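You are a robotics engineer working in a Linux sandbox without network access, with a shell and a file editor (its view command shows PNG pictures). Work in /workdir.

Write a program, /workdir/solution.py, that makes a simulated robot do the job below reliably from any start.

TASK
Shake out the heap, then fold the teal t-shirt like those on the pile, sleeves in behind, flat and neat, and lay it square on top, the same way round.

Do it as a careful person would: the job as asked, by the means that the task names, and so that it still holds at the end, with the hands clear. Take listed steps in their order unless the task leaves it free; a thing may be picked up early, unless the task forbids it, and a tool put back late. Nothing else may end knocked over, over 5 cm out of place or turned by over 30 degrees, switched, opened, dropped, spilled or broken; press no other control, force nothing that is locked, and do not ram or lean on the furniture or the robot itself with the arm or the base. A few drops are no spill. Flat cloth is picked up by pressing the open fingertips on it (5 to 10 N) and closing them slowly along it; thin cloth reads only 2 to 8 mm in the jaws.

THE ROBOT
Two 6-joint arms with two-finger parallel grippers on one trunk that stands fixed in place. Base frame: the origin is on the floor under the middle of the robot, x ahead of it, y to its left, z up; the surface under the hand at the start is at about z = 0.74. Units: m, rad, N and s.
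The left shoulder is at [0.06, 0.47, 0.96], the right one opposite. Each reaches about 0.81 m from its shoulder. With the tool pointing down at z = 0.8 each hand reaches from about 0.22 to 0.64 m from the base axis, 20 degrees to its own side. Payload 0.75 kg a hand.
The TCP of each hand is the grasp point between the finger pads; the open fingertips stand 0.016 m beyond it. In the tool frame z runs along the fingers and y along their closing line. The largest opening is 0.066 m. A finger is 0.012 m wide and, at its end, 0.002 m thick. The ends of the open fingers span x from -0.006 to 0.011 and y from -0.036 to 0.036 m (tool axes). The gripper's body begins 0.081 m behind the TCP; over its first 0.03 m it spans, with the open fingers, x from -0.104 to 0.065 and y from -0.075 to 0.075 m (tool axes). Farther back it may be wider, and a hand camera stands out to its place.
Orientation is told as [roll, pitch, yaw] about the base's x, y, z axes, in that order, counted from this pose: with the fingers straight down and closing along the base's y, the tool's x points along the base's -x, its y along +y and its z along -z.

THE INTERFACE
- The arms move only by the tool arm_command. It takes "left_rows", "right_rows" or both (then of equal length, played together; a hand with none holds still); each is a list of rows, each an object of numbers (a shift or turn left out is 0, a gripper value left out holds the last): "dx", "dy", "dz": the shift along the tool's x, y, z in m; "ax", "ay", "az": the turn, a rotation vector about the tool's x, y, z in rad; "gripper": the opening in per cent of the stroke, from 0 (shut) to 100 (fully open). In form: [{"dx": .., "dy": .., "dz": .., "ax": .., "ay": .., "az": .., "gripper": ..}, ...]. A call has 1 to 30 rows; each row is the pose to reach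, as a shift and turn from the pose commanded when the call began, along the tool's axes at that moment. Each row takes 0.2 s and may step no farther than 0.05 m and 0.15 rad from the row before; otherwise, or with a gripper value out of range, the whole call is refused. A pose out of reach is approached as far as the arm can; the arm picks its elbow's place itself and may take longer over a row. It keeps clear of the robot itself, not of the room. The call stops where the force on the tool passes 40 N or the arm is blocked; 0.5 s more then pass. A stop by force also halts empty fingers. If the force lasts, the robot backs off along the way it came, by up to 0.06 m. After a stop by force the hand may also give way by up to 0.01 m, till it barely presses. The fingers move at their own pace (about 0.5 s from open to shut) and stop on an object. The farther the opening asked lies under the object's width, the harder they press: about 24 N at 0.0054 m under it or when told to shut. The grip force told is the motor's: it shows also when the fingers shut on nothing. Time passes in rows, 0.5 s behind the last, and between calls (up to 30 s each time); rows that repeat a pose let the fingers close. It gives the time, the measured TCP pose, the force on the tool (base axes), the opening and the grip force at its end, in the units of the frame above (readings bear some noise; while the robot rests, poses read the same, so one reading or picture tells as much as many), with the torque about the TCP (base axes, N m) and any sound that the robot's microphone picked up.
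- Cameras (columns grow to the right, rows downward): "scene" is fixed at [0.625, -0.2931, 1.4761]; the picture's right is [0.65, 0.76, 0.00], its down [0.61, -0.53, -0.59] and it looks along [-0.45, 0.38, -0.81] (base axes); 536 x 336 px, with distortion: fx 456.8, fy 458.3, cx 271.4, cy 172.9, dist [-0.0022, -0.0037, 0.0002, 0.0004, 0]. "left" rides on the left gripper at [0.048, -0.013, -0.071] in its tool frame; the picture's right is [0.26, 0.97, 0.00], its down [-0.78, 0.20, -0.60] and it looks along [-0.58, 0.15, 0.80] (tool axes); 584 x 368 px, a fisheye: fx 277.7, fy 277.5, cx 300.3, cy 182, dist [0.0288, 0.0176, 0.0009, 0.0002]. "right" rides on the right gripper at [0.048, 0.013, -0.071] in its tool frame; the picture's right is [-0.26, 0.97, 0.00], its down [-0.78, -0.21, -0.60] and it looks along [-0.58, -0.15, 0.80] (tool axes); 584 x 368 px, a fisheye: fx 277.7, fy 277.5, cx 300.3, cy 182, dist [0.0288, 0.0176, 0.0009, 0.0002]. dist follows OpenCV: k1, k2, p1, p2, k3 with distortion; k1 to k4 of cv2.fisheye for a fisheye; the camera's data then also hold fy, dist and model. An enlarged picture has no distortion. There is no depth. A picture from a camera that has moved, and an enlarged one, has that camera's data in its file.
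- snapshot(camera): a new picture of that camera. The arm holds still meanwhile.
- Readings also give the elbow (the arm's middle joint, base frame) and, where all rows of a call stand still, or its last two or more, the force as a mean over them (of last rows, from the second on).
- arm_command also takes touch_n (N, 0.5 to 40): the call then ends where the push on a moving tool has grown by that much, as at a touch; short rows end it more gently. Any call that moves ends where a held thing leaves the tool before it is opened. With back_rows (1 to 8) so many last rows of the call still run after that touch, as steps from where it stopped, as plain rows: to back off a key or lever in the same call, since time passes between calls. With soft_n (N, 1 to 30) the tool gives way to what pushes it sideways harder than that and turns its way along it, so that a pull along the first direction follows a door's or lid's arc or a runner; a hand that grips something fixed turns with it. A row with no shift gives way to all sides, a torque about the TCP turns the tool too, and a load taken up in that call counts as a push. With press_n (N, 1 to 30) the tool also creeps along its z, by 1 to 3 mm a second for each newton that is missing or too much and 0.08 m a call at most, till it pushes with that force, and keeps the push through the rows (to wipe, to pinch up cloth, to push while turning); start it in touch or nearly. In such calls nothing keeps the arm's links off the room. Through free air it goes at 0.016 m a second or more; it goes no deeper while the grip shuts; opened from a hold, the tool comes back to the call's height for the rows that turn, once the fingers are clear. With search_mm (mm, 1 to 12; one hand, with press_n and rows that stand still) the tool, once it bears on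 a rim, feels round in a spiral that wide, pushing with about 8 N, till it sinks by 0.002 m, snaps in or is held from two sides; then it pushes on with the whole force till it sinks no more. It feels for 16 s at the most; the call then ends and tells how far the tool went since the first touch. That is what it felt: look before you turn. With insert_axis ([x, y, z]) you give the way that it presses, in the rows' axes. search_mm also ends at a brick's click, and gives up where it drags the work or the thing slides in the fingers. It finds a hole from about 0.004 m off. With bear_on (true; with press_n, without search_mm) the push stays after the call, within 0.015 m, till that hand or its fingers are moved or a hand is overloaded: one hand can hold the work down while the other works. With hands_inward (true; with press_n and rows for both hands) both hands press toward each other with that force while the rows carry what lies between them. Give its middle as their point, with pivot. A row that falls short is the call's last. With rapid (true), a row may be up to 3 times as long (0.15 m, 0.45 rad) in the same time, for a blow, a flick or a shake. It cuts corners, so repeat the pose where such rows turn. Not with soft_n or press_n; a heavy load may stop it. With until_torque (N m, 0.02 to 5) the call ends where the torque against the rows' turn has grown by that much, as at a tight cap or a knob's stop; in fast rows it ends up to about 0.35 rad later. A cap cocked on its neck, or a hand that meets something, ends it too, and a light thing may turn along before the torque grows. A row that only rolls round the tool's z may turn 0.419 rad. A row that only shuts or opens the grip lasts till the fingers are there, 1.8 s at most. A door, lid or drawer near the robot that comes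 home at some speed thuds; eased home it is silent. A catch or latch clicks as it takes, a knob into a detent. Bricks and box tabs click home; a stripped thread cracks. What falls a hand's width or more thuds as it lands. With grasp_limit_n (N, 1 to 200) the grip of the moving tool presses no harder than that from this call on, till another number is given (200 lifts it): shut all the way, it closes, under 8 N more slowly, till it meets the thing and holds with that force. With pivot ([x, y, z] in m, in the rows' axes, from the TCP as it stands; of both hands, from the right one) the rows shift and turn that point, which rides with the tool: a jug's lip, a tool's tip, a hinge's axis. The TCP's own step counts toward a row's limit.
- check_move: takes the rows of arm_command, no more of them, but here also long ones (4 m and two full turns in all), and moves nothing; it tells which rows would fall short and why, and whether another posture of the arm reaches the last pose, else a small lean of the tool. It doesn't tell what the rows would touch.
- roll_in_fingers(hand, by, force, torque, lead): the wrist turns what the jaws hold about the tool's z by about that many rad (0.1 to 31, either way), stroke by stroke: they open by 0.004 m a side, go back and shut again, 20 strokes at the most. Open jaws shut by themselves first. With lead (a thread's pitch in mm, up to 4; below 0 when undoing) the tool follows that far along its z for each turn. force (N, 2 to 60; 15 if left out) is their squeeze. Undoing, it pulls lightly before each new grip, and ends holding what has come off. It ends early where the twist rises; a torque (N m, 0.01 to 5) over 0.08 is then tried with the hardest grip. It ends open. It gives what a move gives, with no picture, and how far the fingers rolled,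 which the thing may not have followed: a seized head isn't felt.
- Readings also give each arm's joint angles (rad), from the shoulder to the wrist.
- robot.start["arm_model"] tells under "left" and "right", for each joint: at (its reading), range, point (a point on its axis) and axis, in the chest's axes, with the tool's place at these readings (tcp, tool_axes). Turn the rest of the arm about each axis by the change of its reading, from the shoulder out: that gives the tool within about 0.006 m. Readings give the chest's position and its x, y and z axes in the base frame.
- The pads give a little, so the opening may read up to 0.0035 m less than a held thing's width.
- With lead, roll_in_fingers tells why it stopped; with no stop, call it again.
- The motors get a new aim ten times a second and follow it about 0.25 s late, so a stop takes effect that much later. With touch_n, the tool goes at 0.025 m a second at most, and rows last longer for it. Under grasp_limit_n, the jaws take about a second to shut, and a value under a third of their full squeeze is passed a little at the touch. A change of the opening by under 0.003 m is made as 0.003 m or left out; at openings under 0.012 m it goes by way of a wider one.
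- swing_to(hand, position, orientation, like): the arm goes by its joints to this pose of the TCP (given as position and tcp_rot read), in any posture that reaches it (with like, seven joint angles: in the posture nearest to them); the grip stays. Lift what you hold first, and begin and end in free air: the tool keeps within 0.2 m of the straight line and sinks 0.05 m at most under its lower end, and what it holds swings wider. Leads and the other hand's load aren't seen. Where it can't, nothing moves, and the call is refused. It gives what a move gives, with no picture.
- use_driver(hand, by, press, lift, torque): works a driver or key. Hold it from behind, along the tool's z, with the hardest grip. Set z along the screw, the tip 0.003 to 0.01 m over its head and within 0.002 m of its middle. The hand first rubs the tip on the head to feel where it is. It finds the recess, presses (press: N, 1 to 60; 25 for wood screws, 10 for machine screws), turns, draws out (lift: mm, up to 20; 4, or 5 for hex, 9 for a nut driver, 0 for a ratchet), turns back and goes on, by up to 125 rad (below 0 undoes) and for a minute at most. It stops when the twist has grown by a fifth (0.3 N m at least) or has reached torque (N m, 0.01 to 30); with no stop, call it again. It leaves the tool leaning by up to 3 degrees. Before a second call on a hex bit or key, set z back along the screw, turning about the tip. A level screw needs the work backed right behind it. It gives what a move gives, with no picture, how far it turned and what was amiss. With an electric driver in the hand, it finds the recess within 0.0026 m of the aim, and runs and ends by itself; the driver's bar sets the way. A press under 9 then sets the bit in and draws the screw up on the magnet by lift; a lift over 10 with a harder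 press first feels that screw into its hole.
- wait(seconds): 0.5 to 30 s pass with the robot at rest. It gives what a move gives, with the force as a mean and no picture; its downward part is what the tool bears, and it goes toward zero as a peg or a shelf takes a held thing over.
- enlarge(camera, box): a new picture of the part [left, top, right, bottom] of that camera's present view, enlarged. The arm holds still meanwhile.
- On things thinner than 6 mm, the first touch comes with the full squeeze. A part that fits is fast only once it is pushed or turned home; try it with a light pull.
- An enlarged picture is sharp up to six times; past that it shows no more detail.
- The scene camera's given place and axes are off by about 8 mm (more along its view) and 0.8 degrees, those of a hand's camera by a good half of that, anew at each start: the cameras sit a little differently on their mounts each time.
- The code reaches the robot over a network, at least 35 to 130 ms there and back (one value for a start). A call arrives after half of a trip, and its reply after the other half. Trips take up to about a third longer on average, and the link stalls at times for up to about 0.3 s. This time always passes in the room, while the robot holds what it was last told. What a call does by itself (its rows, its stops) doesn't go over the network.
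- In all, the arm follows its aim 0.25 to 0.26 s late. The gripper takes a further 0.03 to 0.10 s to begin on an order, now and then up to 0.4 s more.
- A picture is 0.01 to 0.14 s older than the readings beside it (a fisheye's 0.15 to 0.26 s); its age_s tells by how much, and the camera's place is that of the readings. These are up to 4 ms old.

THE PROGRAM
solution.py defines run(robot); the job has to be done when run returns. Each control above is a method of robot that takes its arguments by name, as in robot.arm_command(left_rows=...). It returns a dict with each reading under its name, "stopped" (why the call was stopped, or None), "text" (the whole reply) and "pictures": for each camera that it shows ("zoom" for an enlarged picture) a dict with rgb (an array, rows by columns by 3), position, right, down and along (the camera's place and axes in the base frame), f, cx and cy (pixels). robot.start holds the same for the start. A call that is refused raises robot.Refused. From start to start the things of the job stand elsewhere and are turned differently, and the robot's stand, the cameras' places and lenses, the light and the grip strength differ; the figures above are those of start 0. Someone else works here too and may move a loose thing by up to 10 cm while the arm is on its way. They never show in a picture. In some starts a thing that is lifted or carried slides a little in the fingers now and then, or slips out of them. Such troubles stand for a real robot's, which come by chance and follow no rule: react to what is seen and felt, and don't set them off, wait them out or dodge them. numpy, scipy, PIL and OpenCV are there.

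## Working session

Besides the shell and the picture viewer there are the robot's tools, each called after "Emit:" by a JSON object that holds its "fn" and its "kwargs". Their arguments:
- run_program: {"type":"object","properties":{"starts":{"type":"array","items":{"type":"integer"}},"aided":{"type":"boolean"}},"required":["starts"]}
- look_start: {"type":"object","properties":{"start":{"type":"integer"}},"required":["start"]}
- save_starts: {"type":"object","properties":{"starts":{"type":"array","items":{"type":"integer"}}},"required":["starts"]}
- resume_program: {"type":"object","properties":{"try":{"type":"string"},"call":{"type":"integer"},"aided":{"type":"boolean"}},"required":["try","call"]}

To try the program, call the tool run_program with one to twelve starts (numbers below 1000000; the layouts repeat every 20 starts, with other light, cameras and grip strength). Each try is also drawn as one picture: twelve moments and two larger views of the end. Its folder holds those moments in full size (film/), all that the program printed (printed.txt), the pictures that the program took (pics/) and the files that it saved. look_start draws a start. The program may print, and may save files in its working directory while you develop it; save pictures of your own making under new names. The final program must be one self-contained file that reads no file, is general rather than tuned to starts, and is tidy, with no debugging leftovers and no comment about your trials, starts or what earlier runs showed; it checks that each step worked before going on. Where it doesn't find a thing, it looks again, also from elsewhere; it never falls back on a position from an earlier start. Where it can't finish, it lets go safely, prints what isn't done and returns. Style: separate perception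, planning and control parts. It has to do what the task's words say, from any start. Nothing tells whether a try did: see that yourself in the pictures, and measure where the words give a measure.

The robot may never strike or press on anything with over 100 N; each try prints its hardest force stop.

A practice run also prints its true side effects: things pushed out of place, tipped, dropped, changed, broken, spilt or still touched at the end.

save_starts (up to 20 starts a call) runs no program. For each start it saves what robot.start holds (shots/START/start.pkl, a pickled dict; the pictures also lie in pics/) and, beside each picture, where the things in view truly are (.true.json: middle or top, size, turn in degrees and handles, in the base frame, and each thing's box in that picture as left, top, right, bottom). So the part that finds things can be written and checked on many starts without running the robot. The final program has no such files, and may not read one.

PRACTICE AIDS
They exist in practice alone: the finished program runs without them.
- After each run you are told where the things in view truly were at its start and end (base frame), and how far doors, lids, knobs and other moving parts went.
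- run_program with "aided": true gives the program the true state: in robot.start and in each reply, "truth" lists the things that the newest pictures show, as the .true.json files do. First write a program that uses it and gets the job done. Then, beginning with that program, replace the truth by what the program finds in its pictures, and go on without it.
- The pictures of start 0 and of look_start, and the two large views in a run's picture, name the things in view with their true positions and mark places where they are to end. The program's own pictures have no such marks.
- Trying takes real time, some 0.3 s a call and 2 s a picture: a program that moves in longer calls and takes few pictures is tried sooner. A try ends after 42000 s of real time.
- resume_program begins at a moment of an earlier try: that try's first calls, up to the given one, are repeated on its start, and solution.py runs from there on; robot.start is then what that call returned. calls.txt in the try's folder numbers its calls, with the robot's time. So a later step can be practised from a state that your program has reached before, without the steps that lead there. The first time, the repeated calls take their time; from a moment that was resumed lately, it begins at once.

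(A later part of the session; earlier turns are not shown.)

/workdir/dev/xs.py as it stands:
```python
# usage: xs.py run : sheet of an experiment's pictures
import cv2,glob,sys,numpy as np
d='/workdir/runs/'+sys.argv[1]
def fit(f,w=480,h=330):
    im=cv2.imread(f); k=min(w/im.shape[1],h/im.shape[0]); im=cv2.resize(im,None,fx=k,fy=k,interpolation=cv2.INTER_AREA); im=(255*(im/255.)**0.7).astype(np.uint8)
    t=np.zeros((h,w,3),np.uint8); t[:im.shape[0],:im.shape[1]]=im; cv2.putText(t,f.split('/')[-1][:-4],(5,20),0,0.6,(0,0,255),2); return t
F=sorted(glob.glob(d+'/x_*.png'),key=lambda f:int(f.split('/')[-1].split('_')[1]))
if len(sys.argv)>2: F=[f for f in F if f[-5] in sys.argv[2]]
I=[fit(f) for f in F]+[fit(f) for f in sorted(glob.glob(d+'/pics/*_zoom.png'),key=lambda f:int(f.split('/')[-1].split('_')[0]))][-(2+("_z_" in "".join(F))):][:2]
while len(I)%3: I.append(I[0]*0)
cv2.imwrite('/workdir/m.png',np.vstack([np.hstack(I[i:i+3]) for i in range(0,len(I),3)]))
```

View /workdir/m.png

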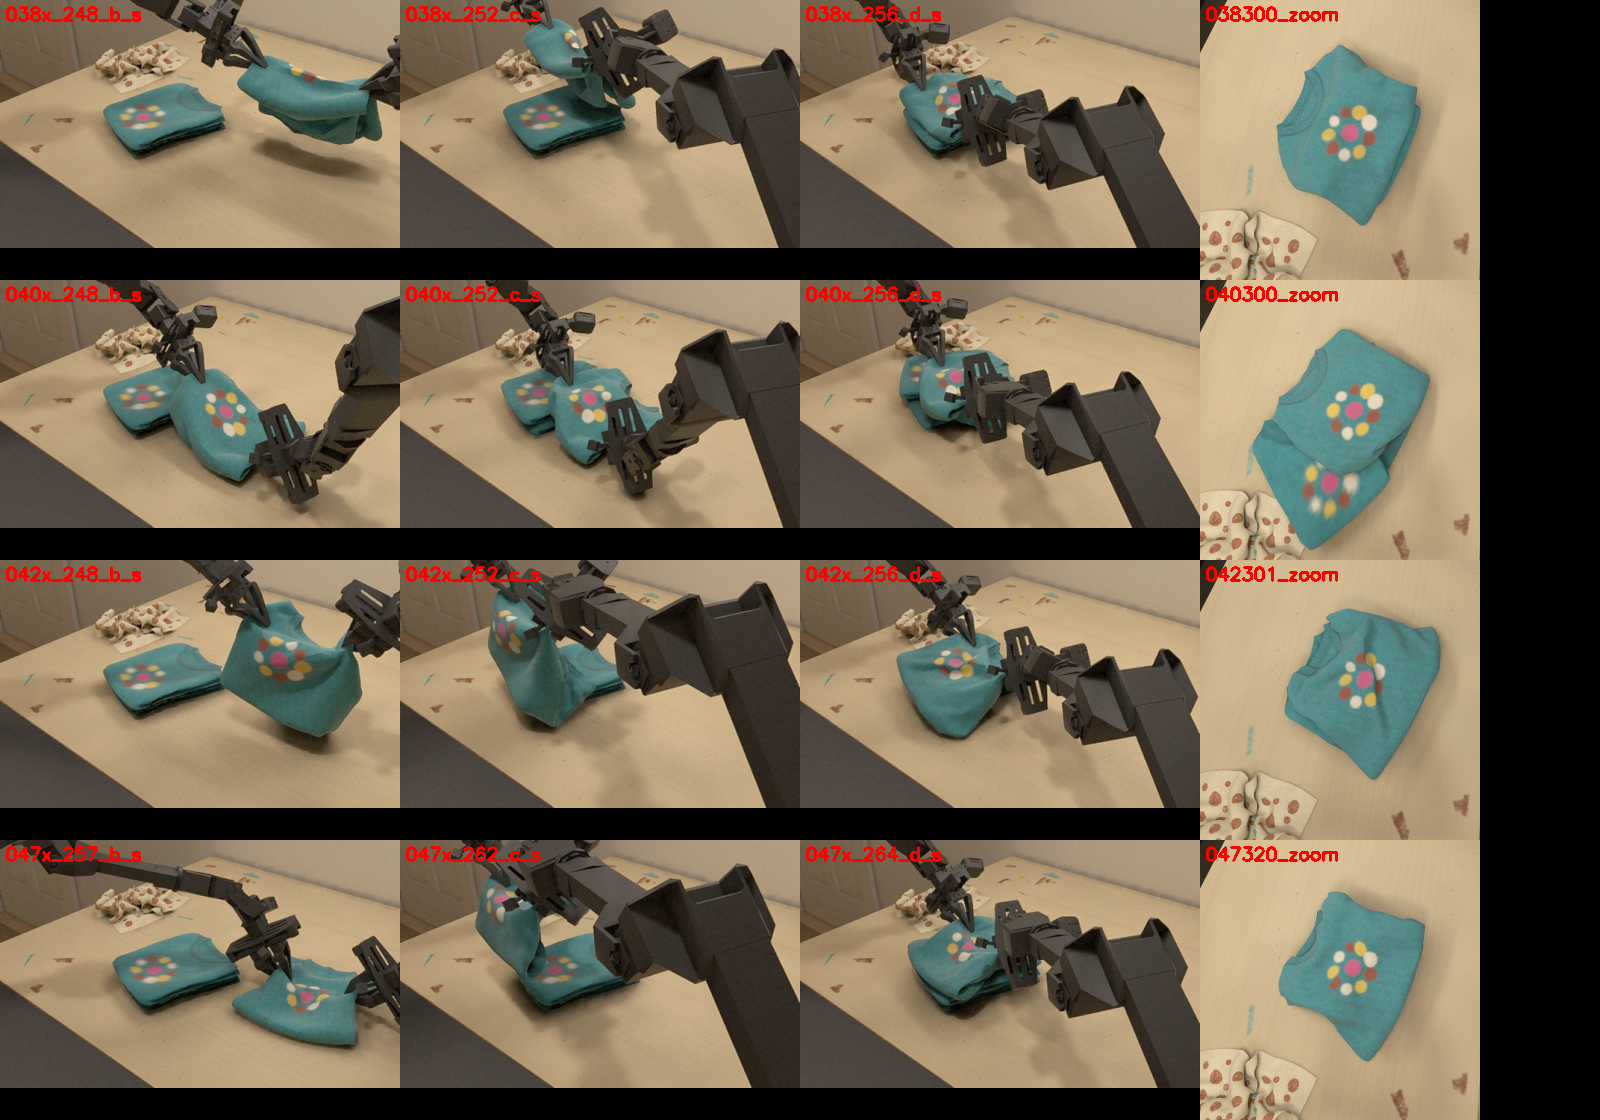

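```bash
cd /workdir && grep '# ' runs/038_start22/log.txt | cut -c1-330; grep '# [ez] \|PACKET' runs/047_start22/log.txt | cut -c1-330; cat dev/e38.py | cut -c1-200; python3 dev/xs.py 038_start22
```

```text
  # PACKET [0.561, -0.039, 8.695, 0.235, 0.197] fill 0.983 out 0.017 print 0.001 overhang 0.321
  # P {'ahead': -0.055, 'toward': 1.5, 'tl': 0.66, 'tr': 0.78, 'depth': 0.024, 'first': 0.004, 'nosweep': 1.0, 'slack': 0.002, 'aim': 0.0}
  # clamped [0.0062, 0.0047]
  # a 0.777 [-0.015, -0.003, 0.753] [[-0.11, 0.102, 0.764], [-0.096, -0.114, 0.75], [0.098, -0.102, 0.759], [0.107, 0.081, 0.754]] neck [0.113, -0.002, 0.747]
  # b 0.933 [0.001, 0.009, 0.87] [[-0.071, 0.113, 0.9], [-0.055, -0.104, 0.907], [0.05, -0.112, 0.81], [0.043, 0.124, 0.79]] neck [0.04, 0.009, 0.77]
  # c 0.94 [0.042, 0.002, 0.874] [[-0.01, -0.11, 0.91], [0.096, -0.117, 0.817], [0.087, 0.12, 0.8], [-0.031, 0.102, 0.906]] neck [0.108, 0.005, 0.784]
  # d 0.827 [-0.008, 0.001, 0.798] [[-0.082, -0.111, 0.799], [0.09, -0.12, 0.779], [0.085, 0.105, 0.766], [-0.095, 0.108, 0.794]] neck [0.109, 0.006, 0.786]
  # LOOK 264 area 0.0443 pile [0.485, 0.264, -17.023, 0.21, 0.172, 0.032] truth [0.32, 0.829, [0.585, 0.237, 0.786]] [([0.479, 0.263], -107.0), ([0.489, 0.264], -109.0)] rss 167
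  # PACKET [0.491, 0.26, -19.624, 0.221, 0.215] fill 0.935 out 0.013 print 0.013 overhang 0.028
  # z 0.829 [-0.006, 0.0, 0.798] [[-0.086, -0.113, 0.794], [0.092, -0.119, 0.777], [0.085, 0.105, 0.766], [-0.096, 0.111, 0.796]] neck [0.109, 0.006, 0.786]
  # END 366.6 [([0.473, 0.265, 0.798], None), ([0.479, 0.263, 0.771], -107.0), ([0.489, 0.264, 0.75], -109.0)]
  # PACKET [0.561, -0.039, 8.695, 0.235, 0.197] fill 0.983 out 0.017 print 0.001 overhang 0.321
  # PACKET [0.466, 0.211, -17.205, 0.215, 0.197] fill 0.963 out 0.015 print 0.013 overhang 0.014
  # e 0.831 corners [[-0.106, -0.117, 0.058], [0.09, -0.091, 0.047], [0.081, 0.095, 0.042], [-0.106, 0.112, 0.049]] own [[0.022, 0.047, 0.058], [0.017, -0.025, 0.056], [0.003, -0.059, 0.051], [0.024, 0.046, 0.061]] neck [0.085, 0.001, 0.044] [([0.461, 0.209, 0.771], -108.0), ([0.472, 0.212, 0.75], -110.0)]
  # PACKET [0.479, 0.255, -15.881, 0.215, 0.196] fill 0.963 out 0.014 print 0.014 overhang 0.024
  # z 0.831 corners [[-0.107, -0.127, 0.06], [0.09, -0.099, 0.047], [0.079, 0.087, 0.042], [-0.109, 0.101, 0.048]] own [[0.02, 0.038, 0.058], [0.016, -0.035, 0.056], [0.002, -0.069, 0.051], [0.021, 0.037, 0.061]] neck [0.084, -0.008, 0.044] [([0.474, 0.252, 0.771], -106.0), ([0.485, 0.247, 0.75], -106.0)]
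import glob
exec(open('/workdir/dev/p38.py').read())
def shot(tag):
    r=R()
    o=r.enlarge(camera='scene',box=[60,100,400,336]); cv2.imwrite(f'x_{r.n}_{tag}_s.png',o['pictures']['zoom']['rgb'][...,::-1])
    for h in HANDS: cv2.imwrite(f'x_{r.n}_{tag}_{h[0]}.png',r.snapshot(camera=h)['pictures'][h]['rgb'][...,::-1])
    t=r.shirt(); p=[x for k,x in r.things.items() if k.startswith('folded') and x['centre'][2]>0.76]
    F=Frame(p[0]['centre'][:2],np.radians(p[0]['yaw']+90)) if p and t['centre'][1]>0.12 else KEEP['pk']
    loc=lambda q:r3([*F.local(q[:2]),q[2]])
    r.note(tag,t.get('top_z'),loc(t.get('centre')),[loc(q) for q in t.get('corners')],'neck',loc(t.get('neck')))
class C2:
    def __init__(s,pk,pile):
        s.packet,s.pile=pk,pile; s.toward={'left':P.get('toward_l',-np.pi/2),'right':P['toward']}
        s.edges={h:np.array([a,pk.cloth.edges(pk,a-0.015,a+0.015)[OUTER[h]]]) for h,a in zip(HANDS,P['ahead'])}
        s.first_tilt={'left':P['tl'],'right':P['tr']}; s.top=pile.height+0.01
    jaws=Carry.jaws
    def frame(s,u):
        end=s.pile.world([P['aim'],P.get('aim_left',0)]); mid=end-s.pile.axes[1]*P.get('stage',0.17)
        return Frame((1-u)**2*s.packet.origin+2*u*(1-u)*mid+u*u*end,s.packet.angle+min(1,u/0.6)*wrap(s.pile.angle-s.packet.angle))
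    def over(s,u,left):
        return s.pile.local(s.frame(u).world([0,left]))[1]+0.095
    def pose(s,h,share,fwd,height,roll=0.0,tilt=None,inward=0.0,turn=0.0):
        shift=s.pile.world([P['aim'],0])-s.packet.origin
        f=s.frame(share)
        held=s.edges[h]+direction(s.toward[h])*P['depth']+[fwd,-OUTER[h]*(inward+P['slack'])]
        return above(f.world(held),height),clamp_axes(h,f.angle+s.toward[h]+turn,tilt or s.first_tilt[h])@rot_z(OUTER[h]*roll)
def clamp2(j,c,HANDS=HANDS):
    b=j.body; wide=0.06
    b.travel({h:c.jaws(h,-0.02,0.07,wide) for h in HANDS},{h:wide for h in HANDS})
    b.move({h:[c.jaws(h,i,-P['press'],wide) for i in (-0.02,P['first'])] for h in HANDS},0.1)
    W=[0.048,0.036,0.028,0.02,0.012,0.0]
    b.play_gripping({h:[c.jaws(h,max(P['first'],P['depth']-P['nosweep']*(max(w,0.006)-0.006)*np.cos(c.first_tilt[h])),-P['press'],max(w,0.008)) for w in W] for h in HANDS},W)
    R().note('clamped',[a.width for a in b.arms.values()])
def run(robot):
    j=load_job(robot,*SRC); r=R(); V,cl,p,t,x=load_look(f'/workdir/runs/{SRC[0]}/views_{SRC[1]}.pkl')
    pk=KEEP['pk']=Packet(cl,np.array([1,0.])); pile=j.eyes.pile; c=C2(pk,pile); b=j.body; r.note('P',P)
    experiment(j,c,b,c.top)
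    del KEEP['pk']; views=j.eyes.overlook(); Packet(j.eyes.close_up(views,pile.corners(0.04),pile.height+0.022)[1],pile.axes[0]); KEEP['pk']=pile; shot('z')
    r.note('END',r.clock,[(x['centre'],x.get('yaw')) for x in r.things.values()])
def withdraw(c,b,HANDS=HANDS):
    out={}
    for h in HANDS:
        tip,axes=b.arms[h].goal; back=-unit(axes[:,2]*[1,1,0])
        out[h]=[(tip+back*run+UP*rise,axes) for run,rise in ((0,0.004),(0.002,0.005),(0.04,0.015),(0.08,0.07))]
    b.move(out,0.08,{h:0.04 for h in HANDS})
```

View /workdir/m.png

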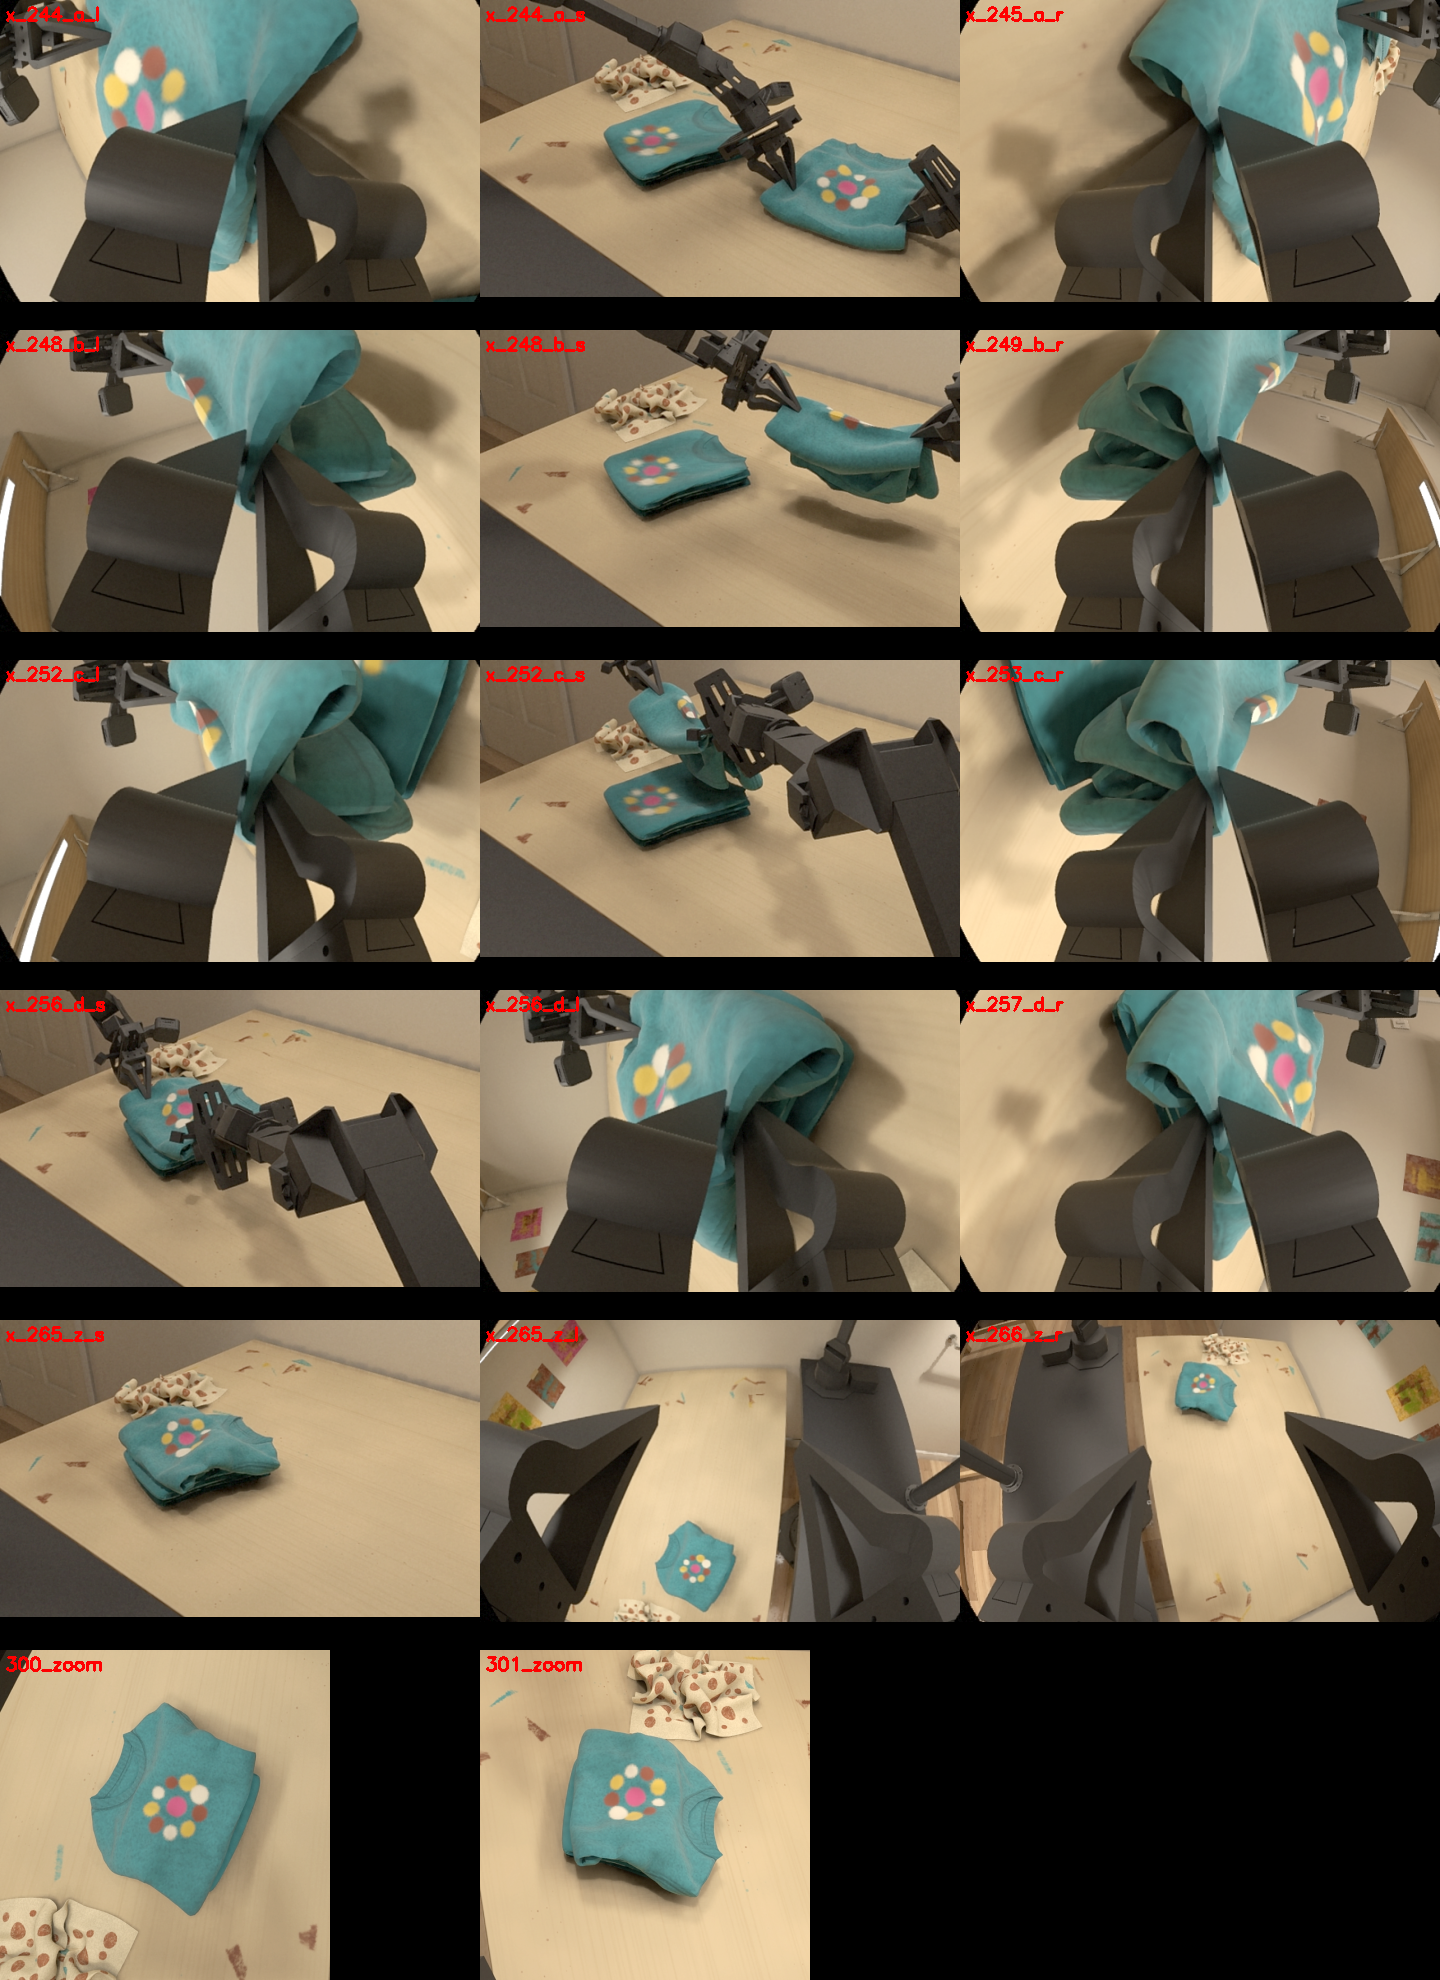

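```bash
cd /workdir && for s in 24 25 28 29 30 31 33; do echo "== $s"; awk '/# STRIP/{p=1} p' runs/048_start$s/log.txt | grep '# LOOK\|# PUSH\|# clamped' | sed 's/area [0-9.]* //; s/truth.*\]\] \[(/ [(/; s/rss.*//' | cut -c1-170; done 2>&1 | head -75; grep -h '# STRIP' -B1 runs/048_start*/log.txt | grep LOOK | awk '{print $3}' | tr '\n' ' '
```

```text
== 24
  # LOOK 234 pile [0.426, 0.277, 19.824, 0.208, 0.174, 0.036]  [([0.432, 0.277], -71.0), ([0.441, 0.287], -74.0)] 
  # PUSH left [0.034, -0.094, -0.995] [0.385, 0.392] [0.4, 0.35] [0.008, -0.024]
  # LOOK 245 pile [0.436, 0.255, 20.095, 0.209, 0.172, 0.036]  [([0.441, 0.254], -71.0), ([0.45, 0.265], -73.0)] 
  # PUSH left [-0.094, -0.034, -0.995] [0.568, 0.303] [0.483, 0.272] [-0.066, -0.024]
  # LOOK 257 pile [0.362, 0.22, 23.141, 0.209, 0.172, 0.036]  [([0.366, 0.22], -68.0), ([0.374, 0.229], -70.0)] 
  # clamped True [0.0065, 0.0078]
  # LOOK 270 pile [0.362, 0.22, 23.141, 0.209, 0.172, 0.036]  [([0.366, 0.22], -68.0), ([0.374, 0.229], -70.0)] 
== 25
  # LOOK 278 pile [0.467, 0.277, -4.204, 0.207, 0.169, 0.036]  [([0.475, 0.276], -94.0), ([0.485, 0.276], -97.0)] 
  # PUSH left [-0.007, -0.1, -0.995] [0.476, 0.397] [0.47, 0.317] [-0.004, -0.06]
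  # LOOK 290 pile [0.466, 0.22, -5.084, 0.207, 0.17, 0.036]  [([0.474, 0.219], -95.0), ([0.485, 0.219], -97.0)] 
  # PUSH left [-0.009, -0.099, -0.995] [0.477, 0.34] [0.474, 0.306] [-0.001, -0.015]
  # LOOK 301 pile [0.465, 0.211, -5.976, 0.207, 0.17, 0.036]  [([0.473, 0.211], -96.0), ([0.484, 0.209], -98.0)] 
  # clamped True [0.0071, 0.006]
  # LOOK 315 pile [0.465, 0.211, -5.976, 0.207, 0.17, 0.036]  [([0.473, 0.211], -96.0), ([0.484, 0.209], -98.0)] 
  # PUSH left [0.031, 0.294, -0.955] [0.452, 0.091] [0.461, 0.176] [0.007, 0.065]
  # LOOK 327 pile [0.472, 0.276, -5.976, 0.207, 0.17, 0.036]  [([0.477, 0.274], -94.0), ([0.489, 0.27], -95.0)] 
== 28
  # LOOK 263 pile [0.436, 0.275, -16.385, 0.208, 0.171, 0.036]  [([0.44, 0.276], -106.0), ([0.447, 0.272], -107.0)] 
  # PUSH left [-0.028, -0.096, -0.995] [0.47, 0.391] [0.458, 0.348] [-0.007, -0.024]
  # LOOK 274 pile [0.43, 0.262, -18.344, 0.207, 0.171, 0.036]  [([0.434, 0.263], -108.0), ([0.443, 0.263], -108.0)] 
  # PUSH left [-0.031, -0.095, -0.995] [0.468, 0.377] [0.457, 0.344] [-0.005, -0.014]
  # LOOK 285 pile [0.428, 0.258, -20.157, 0.207, 0.17, 0.036]  [([0.432, 0.259], -110.0), ([0.441, 0.26], -110.0)] 
  # PUSH left [-0.034, -0.094, -0.995] [0.47, 0.372] [0.458, 0.339] [-0.005, -0.014]
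  # LOOK 296 pile [0.426, 0.253, -21.718, 0.207, 0.171, 0.036]  [([0.43, 0.254], -112.0), ([0.439, 0.256], -111.0)] 
  # clamped False [0.007, 0.0038]
  # LOOK 307 pile [0.427, 0.253, -21.716, 0.208, 0.171, 0.036]  [([0.43, 0.254], -112.0), ([0.439, 0.256], -111.0)] 
  # clamped True [0.0067, 0.0058]
  # LOOK 321 pile [0.427, 0.253, -21.716, 0.208, 0.171, 0.036]  [([0.43, 0.254], -112.0), ([0.439, 0.256], -111.0)] 
  # PUSH left [0.161, 0.404, -0.9] [0.382, 0.141] [0.398, 0.18] [0.008, 0.021]
  # LOOK 332 pile [0.436, 0.275, -21.716, 0.208, 0.171, 0.036]  [([0.438, 0.276], -110.0), ([0.446, 0.276], -110.0)] 
== 29
  # LOOK 264 pile [0.392, 0.263, 4.88, 0.212, 0.173, 0.028]  [([0.392, 0.261], -85.0), ([0.404, 0.268], -88.0)] 
  # PUSH left [0.008, -0.099, -0.995] [0.382, 0.385] [0.385, 0.345] [0.002, -0.02]
  # LOOK 275 pile [0.394, 0.246, 4.119, 0.212, 0.173, 0.028]  [([0.393, 0.244], -86.0), ([0.406, 0.253], -88.0)] 
  # clamped True [0.0056, 0.008]
  # LOOK 288 pile [0.394, 0.246, 4.119, 0.212, 0.173, 0.028]  [([0.393, 0.244], -86.0), ([0.406, 0.253], -88.0)] 
  # PUSH left [-0.031, 0.434, -0.9] [0.403, 0.124] [0.4, 0.16] [-0.001, 0.017]
  # LOOK 299 pile [0.393, 0.263, 4.119, 0.212, 0.173, 0.028]  [([0.393, 0.253], -85.0), ([0.405, 0.26], -87.0)] 
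== 30
  # LOOK 313 pile [0.445, 0.283, 31.987, 0.204, 0.169, 0.032]  [([0.453, 0.283], -59.0), ([0.459, 0.288], -61.0)] 
  # PUSH left [-0.085, -0.053, -0.995] [0.562, 0.356] [0.46, 0.293] [-0.085, -0.053]
  # LOOK 327 pile [0.352, 0.221, 34.674, 0.207, 0.17, 0.032]  [([0.36, 0.222], -56.0), ([0.365, 0.228], -59.0)] 
  # clamped False [0.0019, 0.0092]
  # LOOK 337 pile [0.353, 0.222, 34.601, 0.208, 0.171, 0.032]  [([0.36, 0.222], -56.0), ([0.365, 0.228], -59.0)] 
  # clamped True [0.0078, 0.0067]
  # LOOK 351 pile [0.353, 0.222, 34.601, 0.208, 0.171, 0.032]  [([0.36, 0.222], -56.0), ([0.365, 0.228], -59.0)] 
  # PUSH left [0.0, 0.0, -1.0] [0.237, 0.143] [0.345, 0.217] [0.091, 0.063]
  # LOOK 365 pile [0.444, 0.285, 34.601, 0.208, 0.171, 0.032]  [([0.46, 0.283], -58.0), ([0.446, 0.281], -59.0)] 
== 31
  # LOOK 243 pile [0.411, 0.293, 13.952, 0.209, 0.171, 0.036]  [([0.416, 0.291], -77.0), ([0.426, 0.304], -80.0)] 
  # PUSH left [0.024, -0.097, -0.995] [0.382, 0.411] [0.408, 0.304] [0.022, -0.087]
  # LOOK 256 pile [0.433, 0.208, 13.459, 0.209, 0.171, 0.036]  [([0.437, 0.206], -78.0), ([0.448, 0.22], -80.0)] 
  # clamped True [0.0074, 0.0092]
  # LOOK 270 pile [0.433, 0.208, 13.459, 0.209, 0.171, 0.036]  [([0.437, 0.206], -78.0), ([0.448, 0.22], -80.0)] 
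  # PUSH left [-0.035, 0.145, -0.989] [0.461, 0.09] [0.436, 0.195] [-0.02, 0.085]
  # LOOK 283 pile [0.412, 0.294, 13.459, 0.209, 0.171, 0.036]  [([0.418, 0.294], -80.0), ([0.43, 0.297], -78.0)] 
== 33
  # LOOK 262 pile [0.428, 0.276, -15.636, 0.211, 0.172, 0.036]  [([0.429, 0.278], -105.0), ([0.438, 0.279], -108.0)] 
  # PUSH left [-0.027, -0.096, -0.995] [0.461, 0.394] [0.451, 0.36] [-0.004, -0.014]
  # LOOK 273 pile [0.423, 0.268, -16.677, 0.209, 0.173, 0.036]  [([0.425, 0.27], -106.0), ([0.435, 0.272], -109.0)] 
  # PUSH left [-0.029, -0.096, -0.995] [0.458, 0.385] [0.448, 0.352] [-0.004, -0.014]
  # LOOK 284 pile [0.42, 0.261, -17.053, 0.21, 0.173, 0.036]  [([0.422, 0.263], -107.0), ([0.432, 0.264], -109.0)] 
  # clamped True [0.0098, 0.0106]
  # LOOK 298 pile [0.42, 0.261, -17.053, 0.21, 0.173, 0.036]  [([0.422, 0.263], -107.0), ([0.432, 0.264], -109.0)] 
  # PUSH left [0.128, 0.416, -0.9] [0.385, 0.144] [0.395, 0.179] [0.005, 0.016]
  # LOOK 309 pile [0.425, 0.277, -17.053, 0.21, 0.173, 0.036]  [([0.426, 0.274], -106.0), ([0.435, 0.273], -107.0)] 
222 265 257 243 250 251 300 230 218 249 229 
```

```bash
cd /workdir && diff old/v047/45_hands.py src/45_hands.py; diff <(sed -n '/^def withdrawal/,$p' old/v047/30_plan.py) <(sed -n '/^def withdrawal/,$p' src/30_plan.py); grep -o '# LAY [a-z]*.*\|# HANG\|# TROUBLE.*\|# pinched.*\|# span.*' runs/048_start34/log.txt | cut -c1-150 | head -40
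```

```text
38c38
<         """Both hands rise for a view of the whole table; the pile is found anew if it lies free."""
---
>         """Both hands rise for a view of the whole table."""
44d43
<         self.pile = find_pile(views, self.pile) or self.pile
59a59
>             self.pile = find_pile(views, self.pile) or self.pile
66a67,74
>     def look_at_pile(self):
>         """The shirt as it lies on the pile."""
>         for swing in (0.0, 0.25, -0.25):
>             cloth = self.close_up(self.overlook(swing), self.pile.corners(0.05), self.pile.height + 0.022)[1]
>             if cloth:
>                 return Packet(cloth, self.pile.axes[0])
>         raise Trouble("the pile is not to be seen")
> 
173c181
<         lay.span = self.stretch(0.14 if lay.hold == "ends" else 0.08) - 0.005
---
>         lay.span = min(self.stretch(0.14 if lay.hold == "ends" else 0.08) - 0.005, SPANS[lay.hold])
196,197c204
<         self.pinch(halving.grips(), middle, 0.011)
<         self.body.move(halving.up(), 0.15, rest=1)
---
>         self.pinch(halving.grips(), middle, 0.008)
206,207c213,214
<         self.body.travel({hand: carry.jaws(hand, 0.045, 0.07, wide) for hand in HANDS}, {hand: wide for hand in HANDS})
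<         beside = {hand: carry.jaws(hand, 0.045, 0.0, wide) for hand in HANDS}
---
>         self.body.travel({hand: carry.jaws(hand, 0.052, 0.07, wide) for hand in HANDS}, {hand: wide for hand in HANDS})
>         beside = {hand: carry.jaws(hand, 0.052, 0.0, wide) for hand in HANDS}
211c218
<         self.body.move({hand: [carry.jaws(hand, short, levels[hand], wide) for short in (0.043, 0.018)] for hand in HANDS}, 0.1)
---
>         self.body.move({hand: [carry.jaws(hand, short, levels[hand], wide) for short in (0.05, 0.018)] for hand in HANDS}, 0.1)
# HANG
# pinched [([0.469, -0.156, 0.744], [-1.0, -0.9, 10.2], 0.0043)]
# HANG
# pinched [([0.392, -0.098, 0.743], [0.6, -0.7, 10.8], 0.0043)]
# LAY ends {'left': [0.359, -0.111], 'right': [0.424, -0.511]} [0.161, 0.0, 1.0, 0.55, -0.119] [-0.795, 0.187]
# pinched [([0.353, -0.116, 0.743], [-1.4, 3.3, 5.1], 0.0043), ([0.428, -0.513, 0.745], [-1.4, 1.6, 16.5], 0.0047)]
# TROUBLE <run_path>.Trouble: the cloth is not in the fingers
# HANG
# pinched [([0.498, -0.064, 0.742], [-3.2, -5.1, 4.5], 0.0055)]
# pinched [([0.392, -0.418, 0.745], [-1.4, 1.1, 10.5], 0.0035)]
# HANG
# pinched [([0.391, -0.147, 0.742], [-1.0, -3.4, 10.3], 0.0043)]
# LAY ends {'left': [0.509, -0.082], 'right': [0.411, -0.512]} [-0.223, 0.0, 1.0, 0.55, -0.119] [-0.888, -0.12]
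# pinched [([0.512, -0.089, 0.748], [0.6, -0.5, 7.3], 0.0051), ([0.413, -0.509, 0.744], [-1.6, 0.5, 14.3], 0.0035)]
# span 0.511
# LAY shoulders {'left': [0.296, -0.138], 'right': [0.442, -0.33]} [0.65, 1.5, 1.0, 0.4, 0.04] [-1.5, 0.051]
# pinched [([0.306, -0.137, 0.743], [-0.3, 2.2, 5.7], 0.0039), ([0.447, -0.335, 0.743], [-2.4, -0.2, 13.7], 0.0027)]
# span 0.252
# LAY shoulders {'left': [0.531, 0.046], 'right': [0.278, 0.054]} [-1.602, 0.24, -1.0, 0.296, -0.113] [-1.633, -0.023]
# pinched [([0.531, 0.04, 0.747], [-2.1, 3.3, 6.6], 0.007), ([0.288, 0.06, 0.741], [0.6, 1.2, 11.5], 0.0047)]
# TROUBLE <run_path>.Trouble: the cloth is not in the fingers
# HANG
# pinched [([0.496, -0.059, 0.743], [0.5, 1.2, 13.0], 0.0051)]
# HANG
# pinched [([0.336, -0.078, 0.741], [0.9, -2.3, 8.6], 0.0047)]
# LAY ends {'left': [0.485, -0.105], 'right': [0.429, -0.492]} [-0.145, 0.0, 1.0, 0.55, -0.119] [-0.935, -0.06]
# pinched [([0.48, -0.114, 0.749], [0.3, -1.0, 6.2], 0.007), ([0.438, -0.486, 0.743], [-1.3, 1.7, 13.1], 0.002)]
# span 0.454
# LAY hem {'left': [0.308, -0.141], 'right': [0.559, -0.323]} [0.942, 0.24, 1.0, 0.65, -0.026] [-0.734, 0.887]
# pinched [([0.315, -0.145, 0.744], [-3.5, 7.0, 7.6], 0.0043), ([0.562, -0.331, 0.743], [-2.8, -1.4, 4.9], 0.0027)]
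# span 0.285
# LAY shoulders {'left': [0.513, 0.102], 'right': [0.319, -0.036]} [-0.955, 1.5, 1.0, 0.4, 0.04] [-2.182, -0.767]
# pinched [([0.518, 0.097, 0.742], [-0.6, 1.5, 5.4], 0.0043), ([0.326, -0.029, 0.741], [-0.9, -2.7, 8.9], 0.0066)]
# TROUBLE <run_path>.Trouble: the cloth is not in the fingers
# HANG
# pinched [([0.48, -0.044, 0.746], [2.6, 0.8, 6.4], 0.0039)]
# HANG
# pinched [([0.362, -0.208, 0.744], [-0.1, -0.1, 6.5], 0.002)]
# LAY ends {'left': [0.448, -0.098], 'right': [0.437, -0.491]} [-0.028, 0.0, 1.0, 0.55, -0.119] [-0.971, 0.244]
# pinched [([0.451, -0.106, 0.745], [-1.4, 2.4, 6.2], 0.0031), ([0.446, -0.486, 0.745], [-0.4, 1.4, 12.3], 0.0031)]
```

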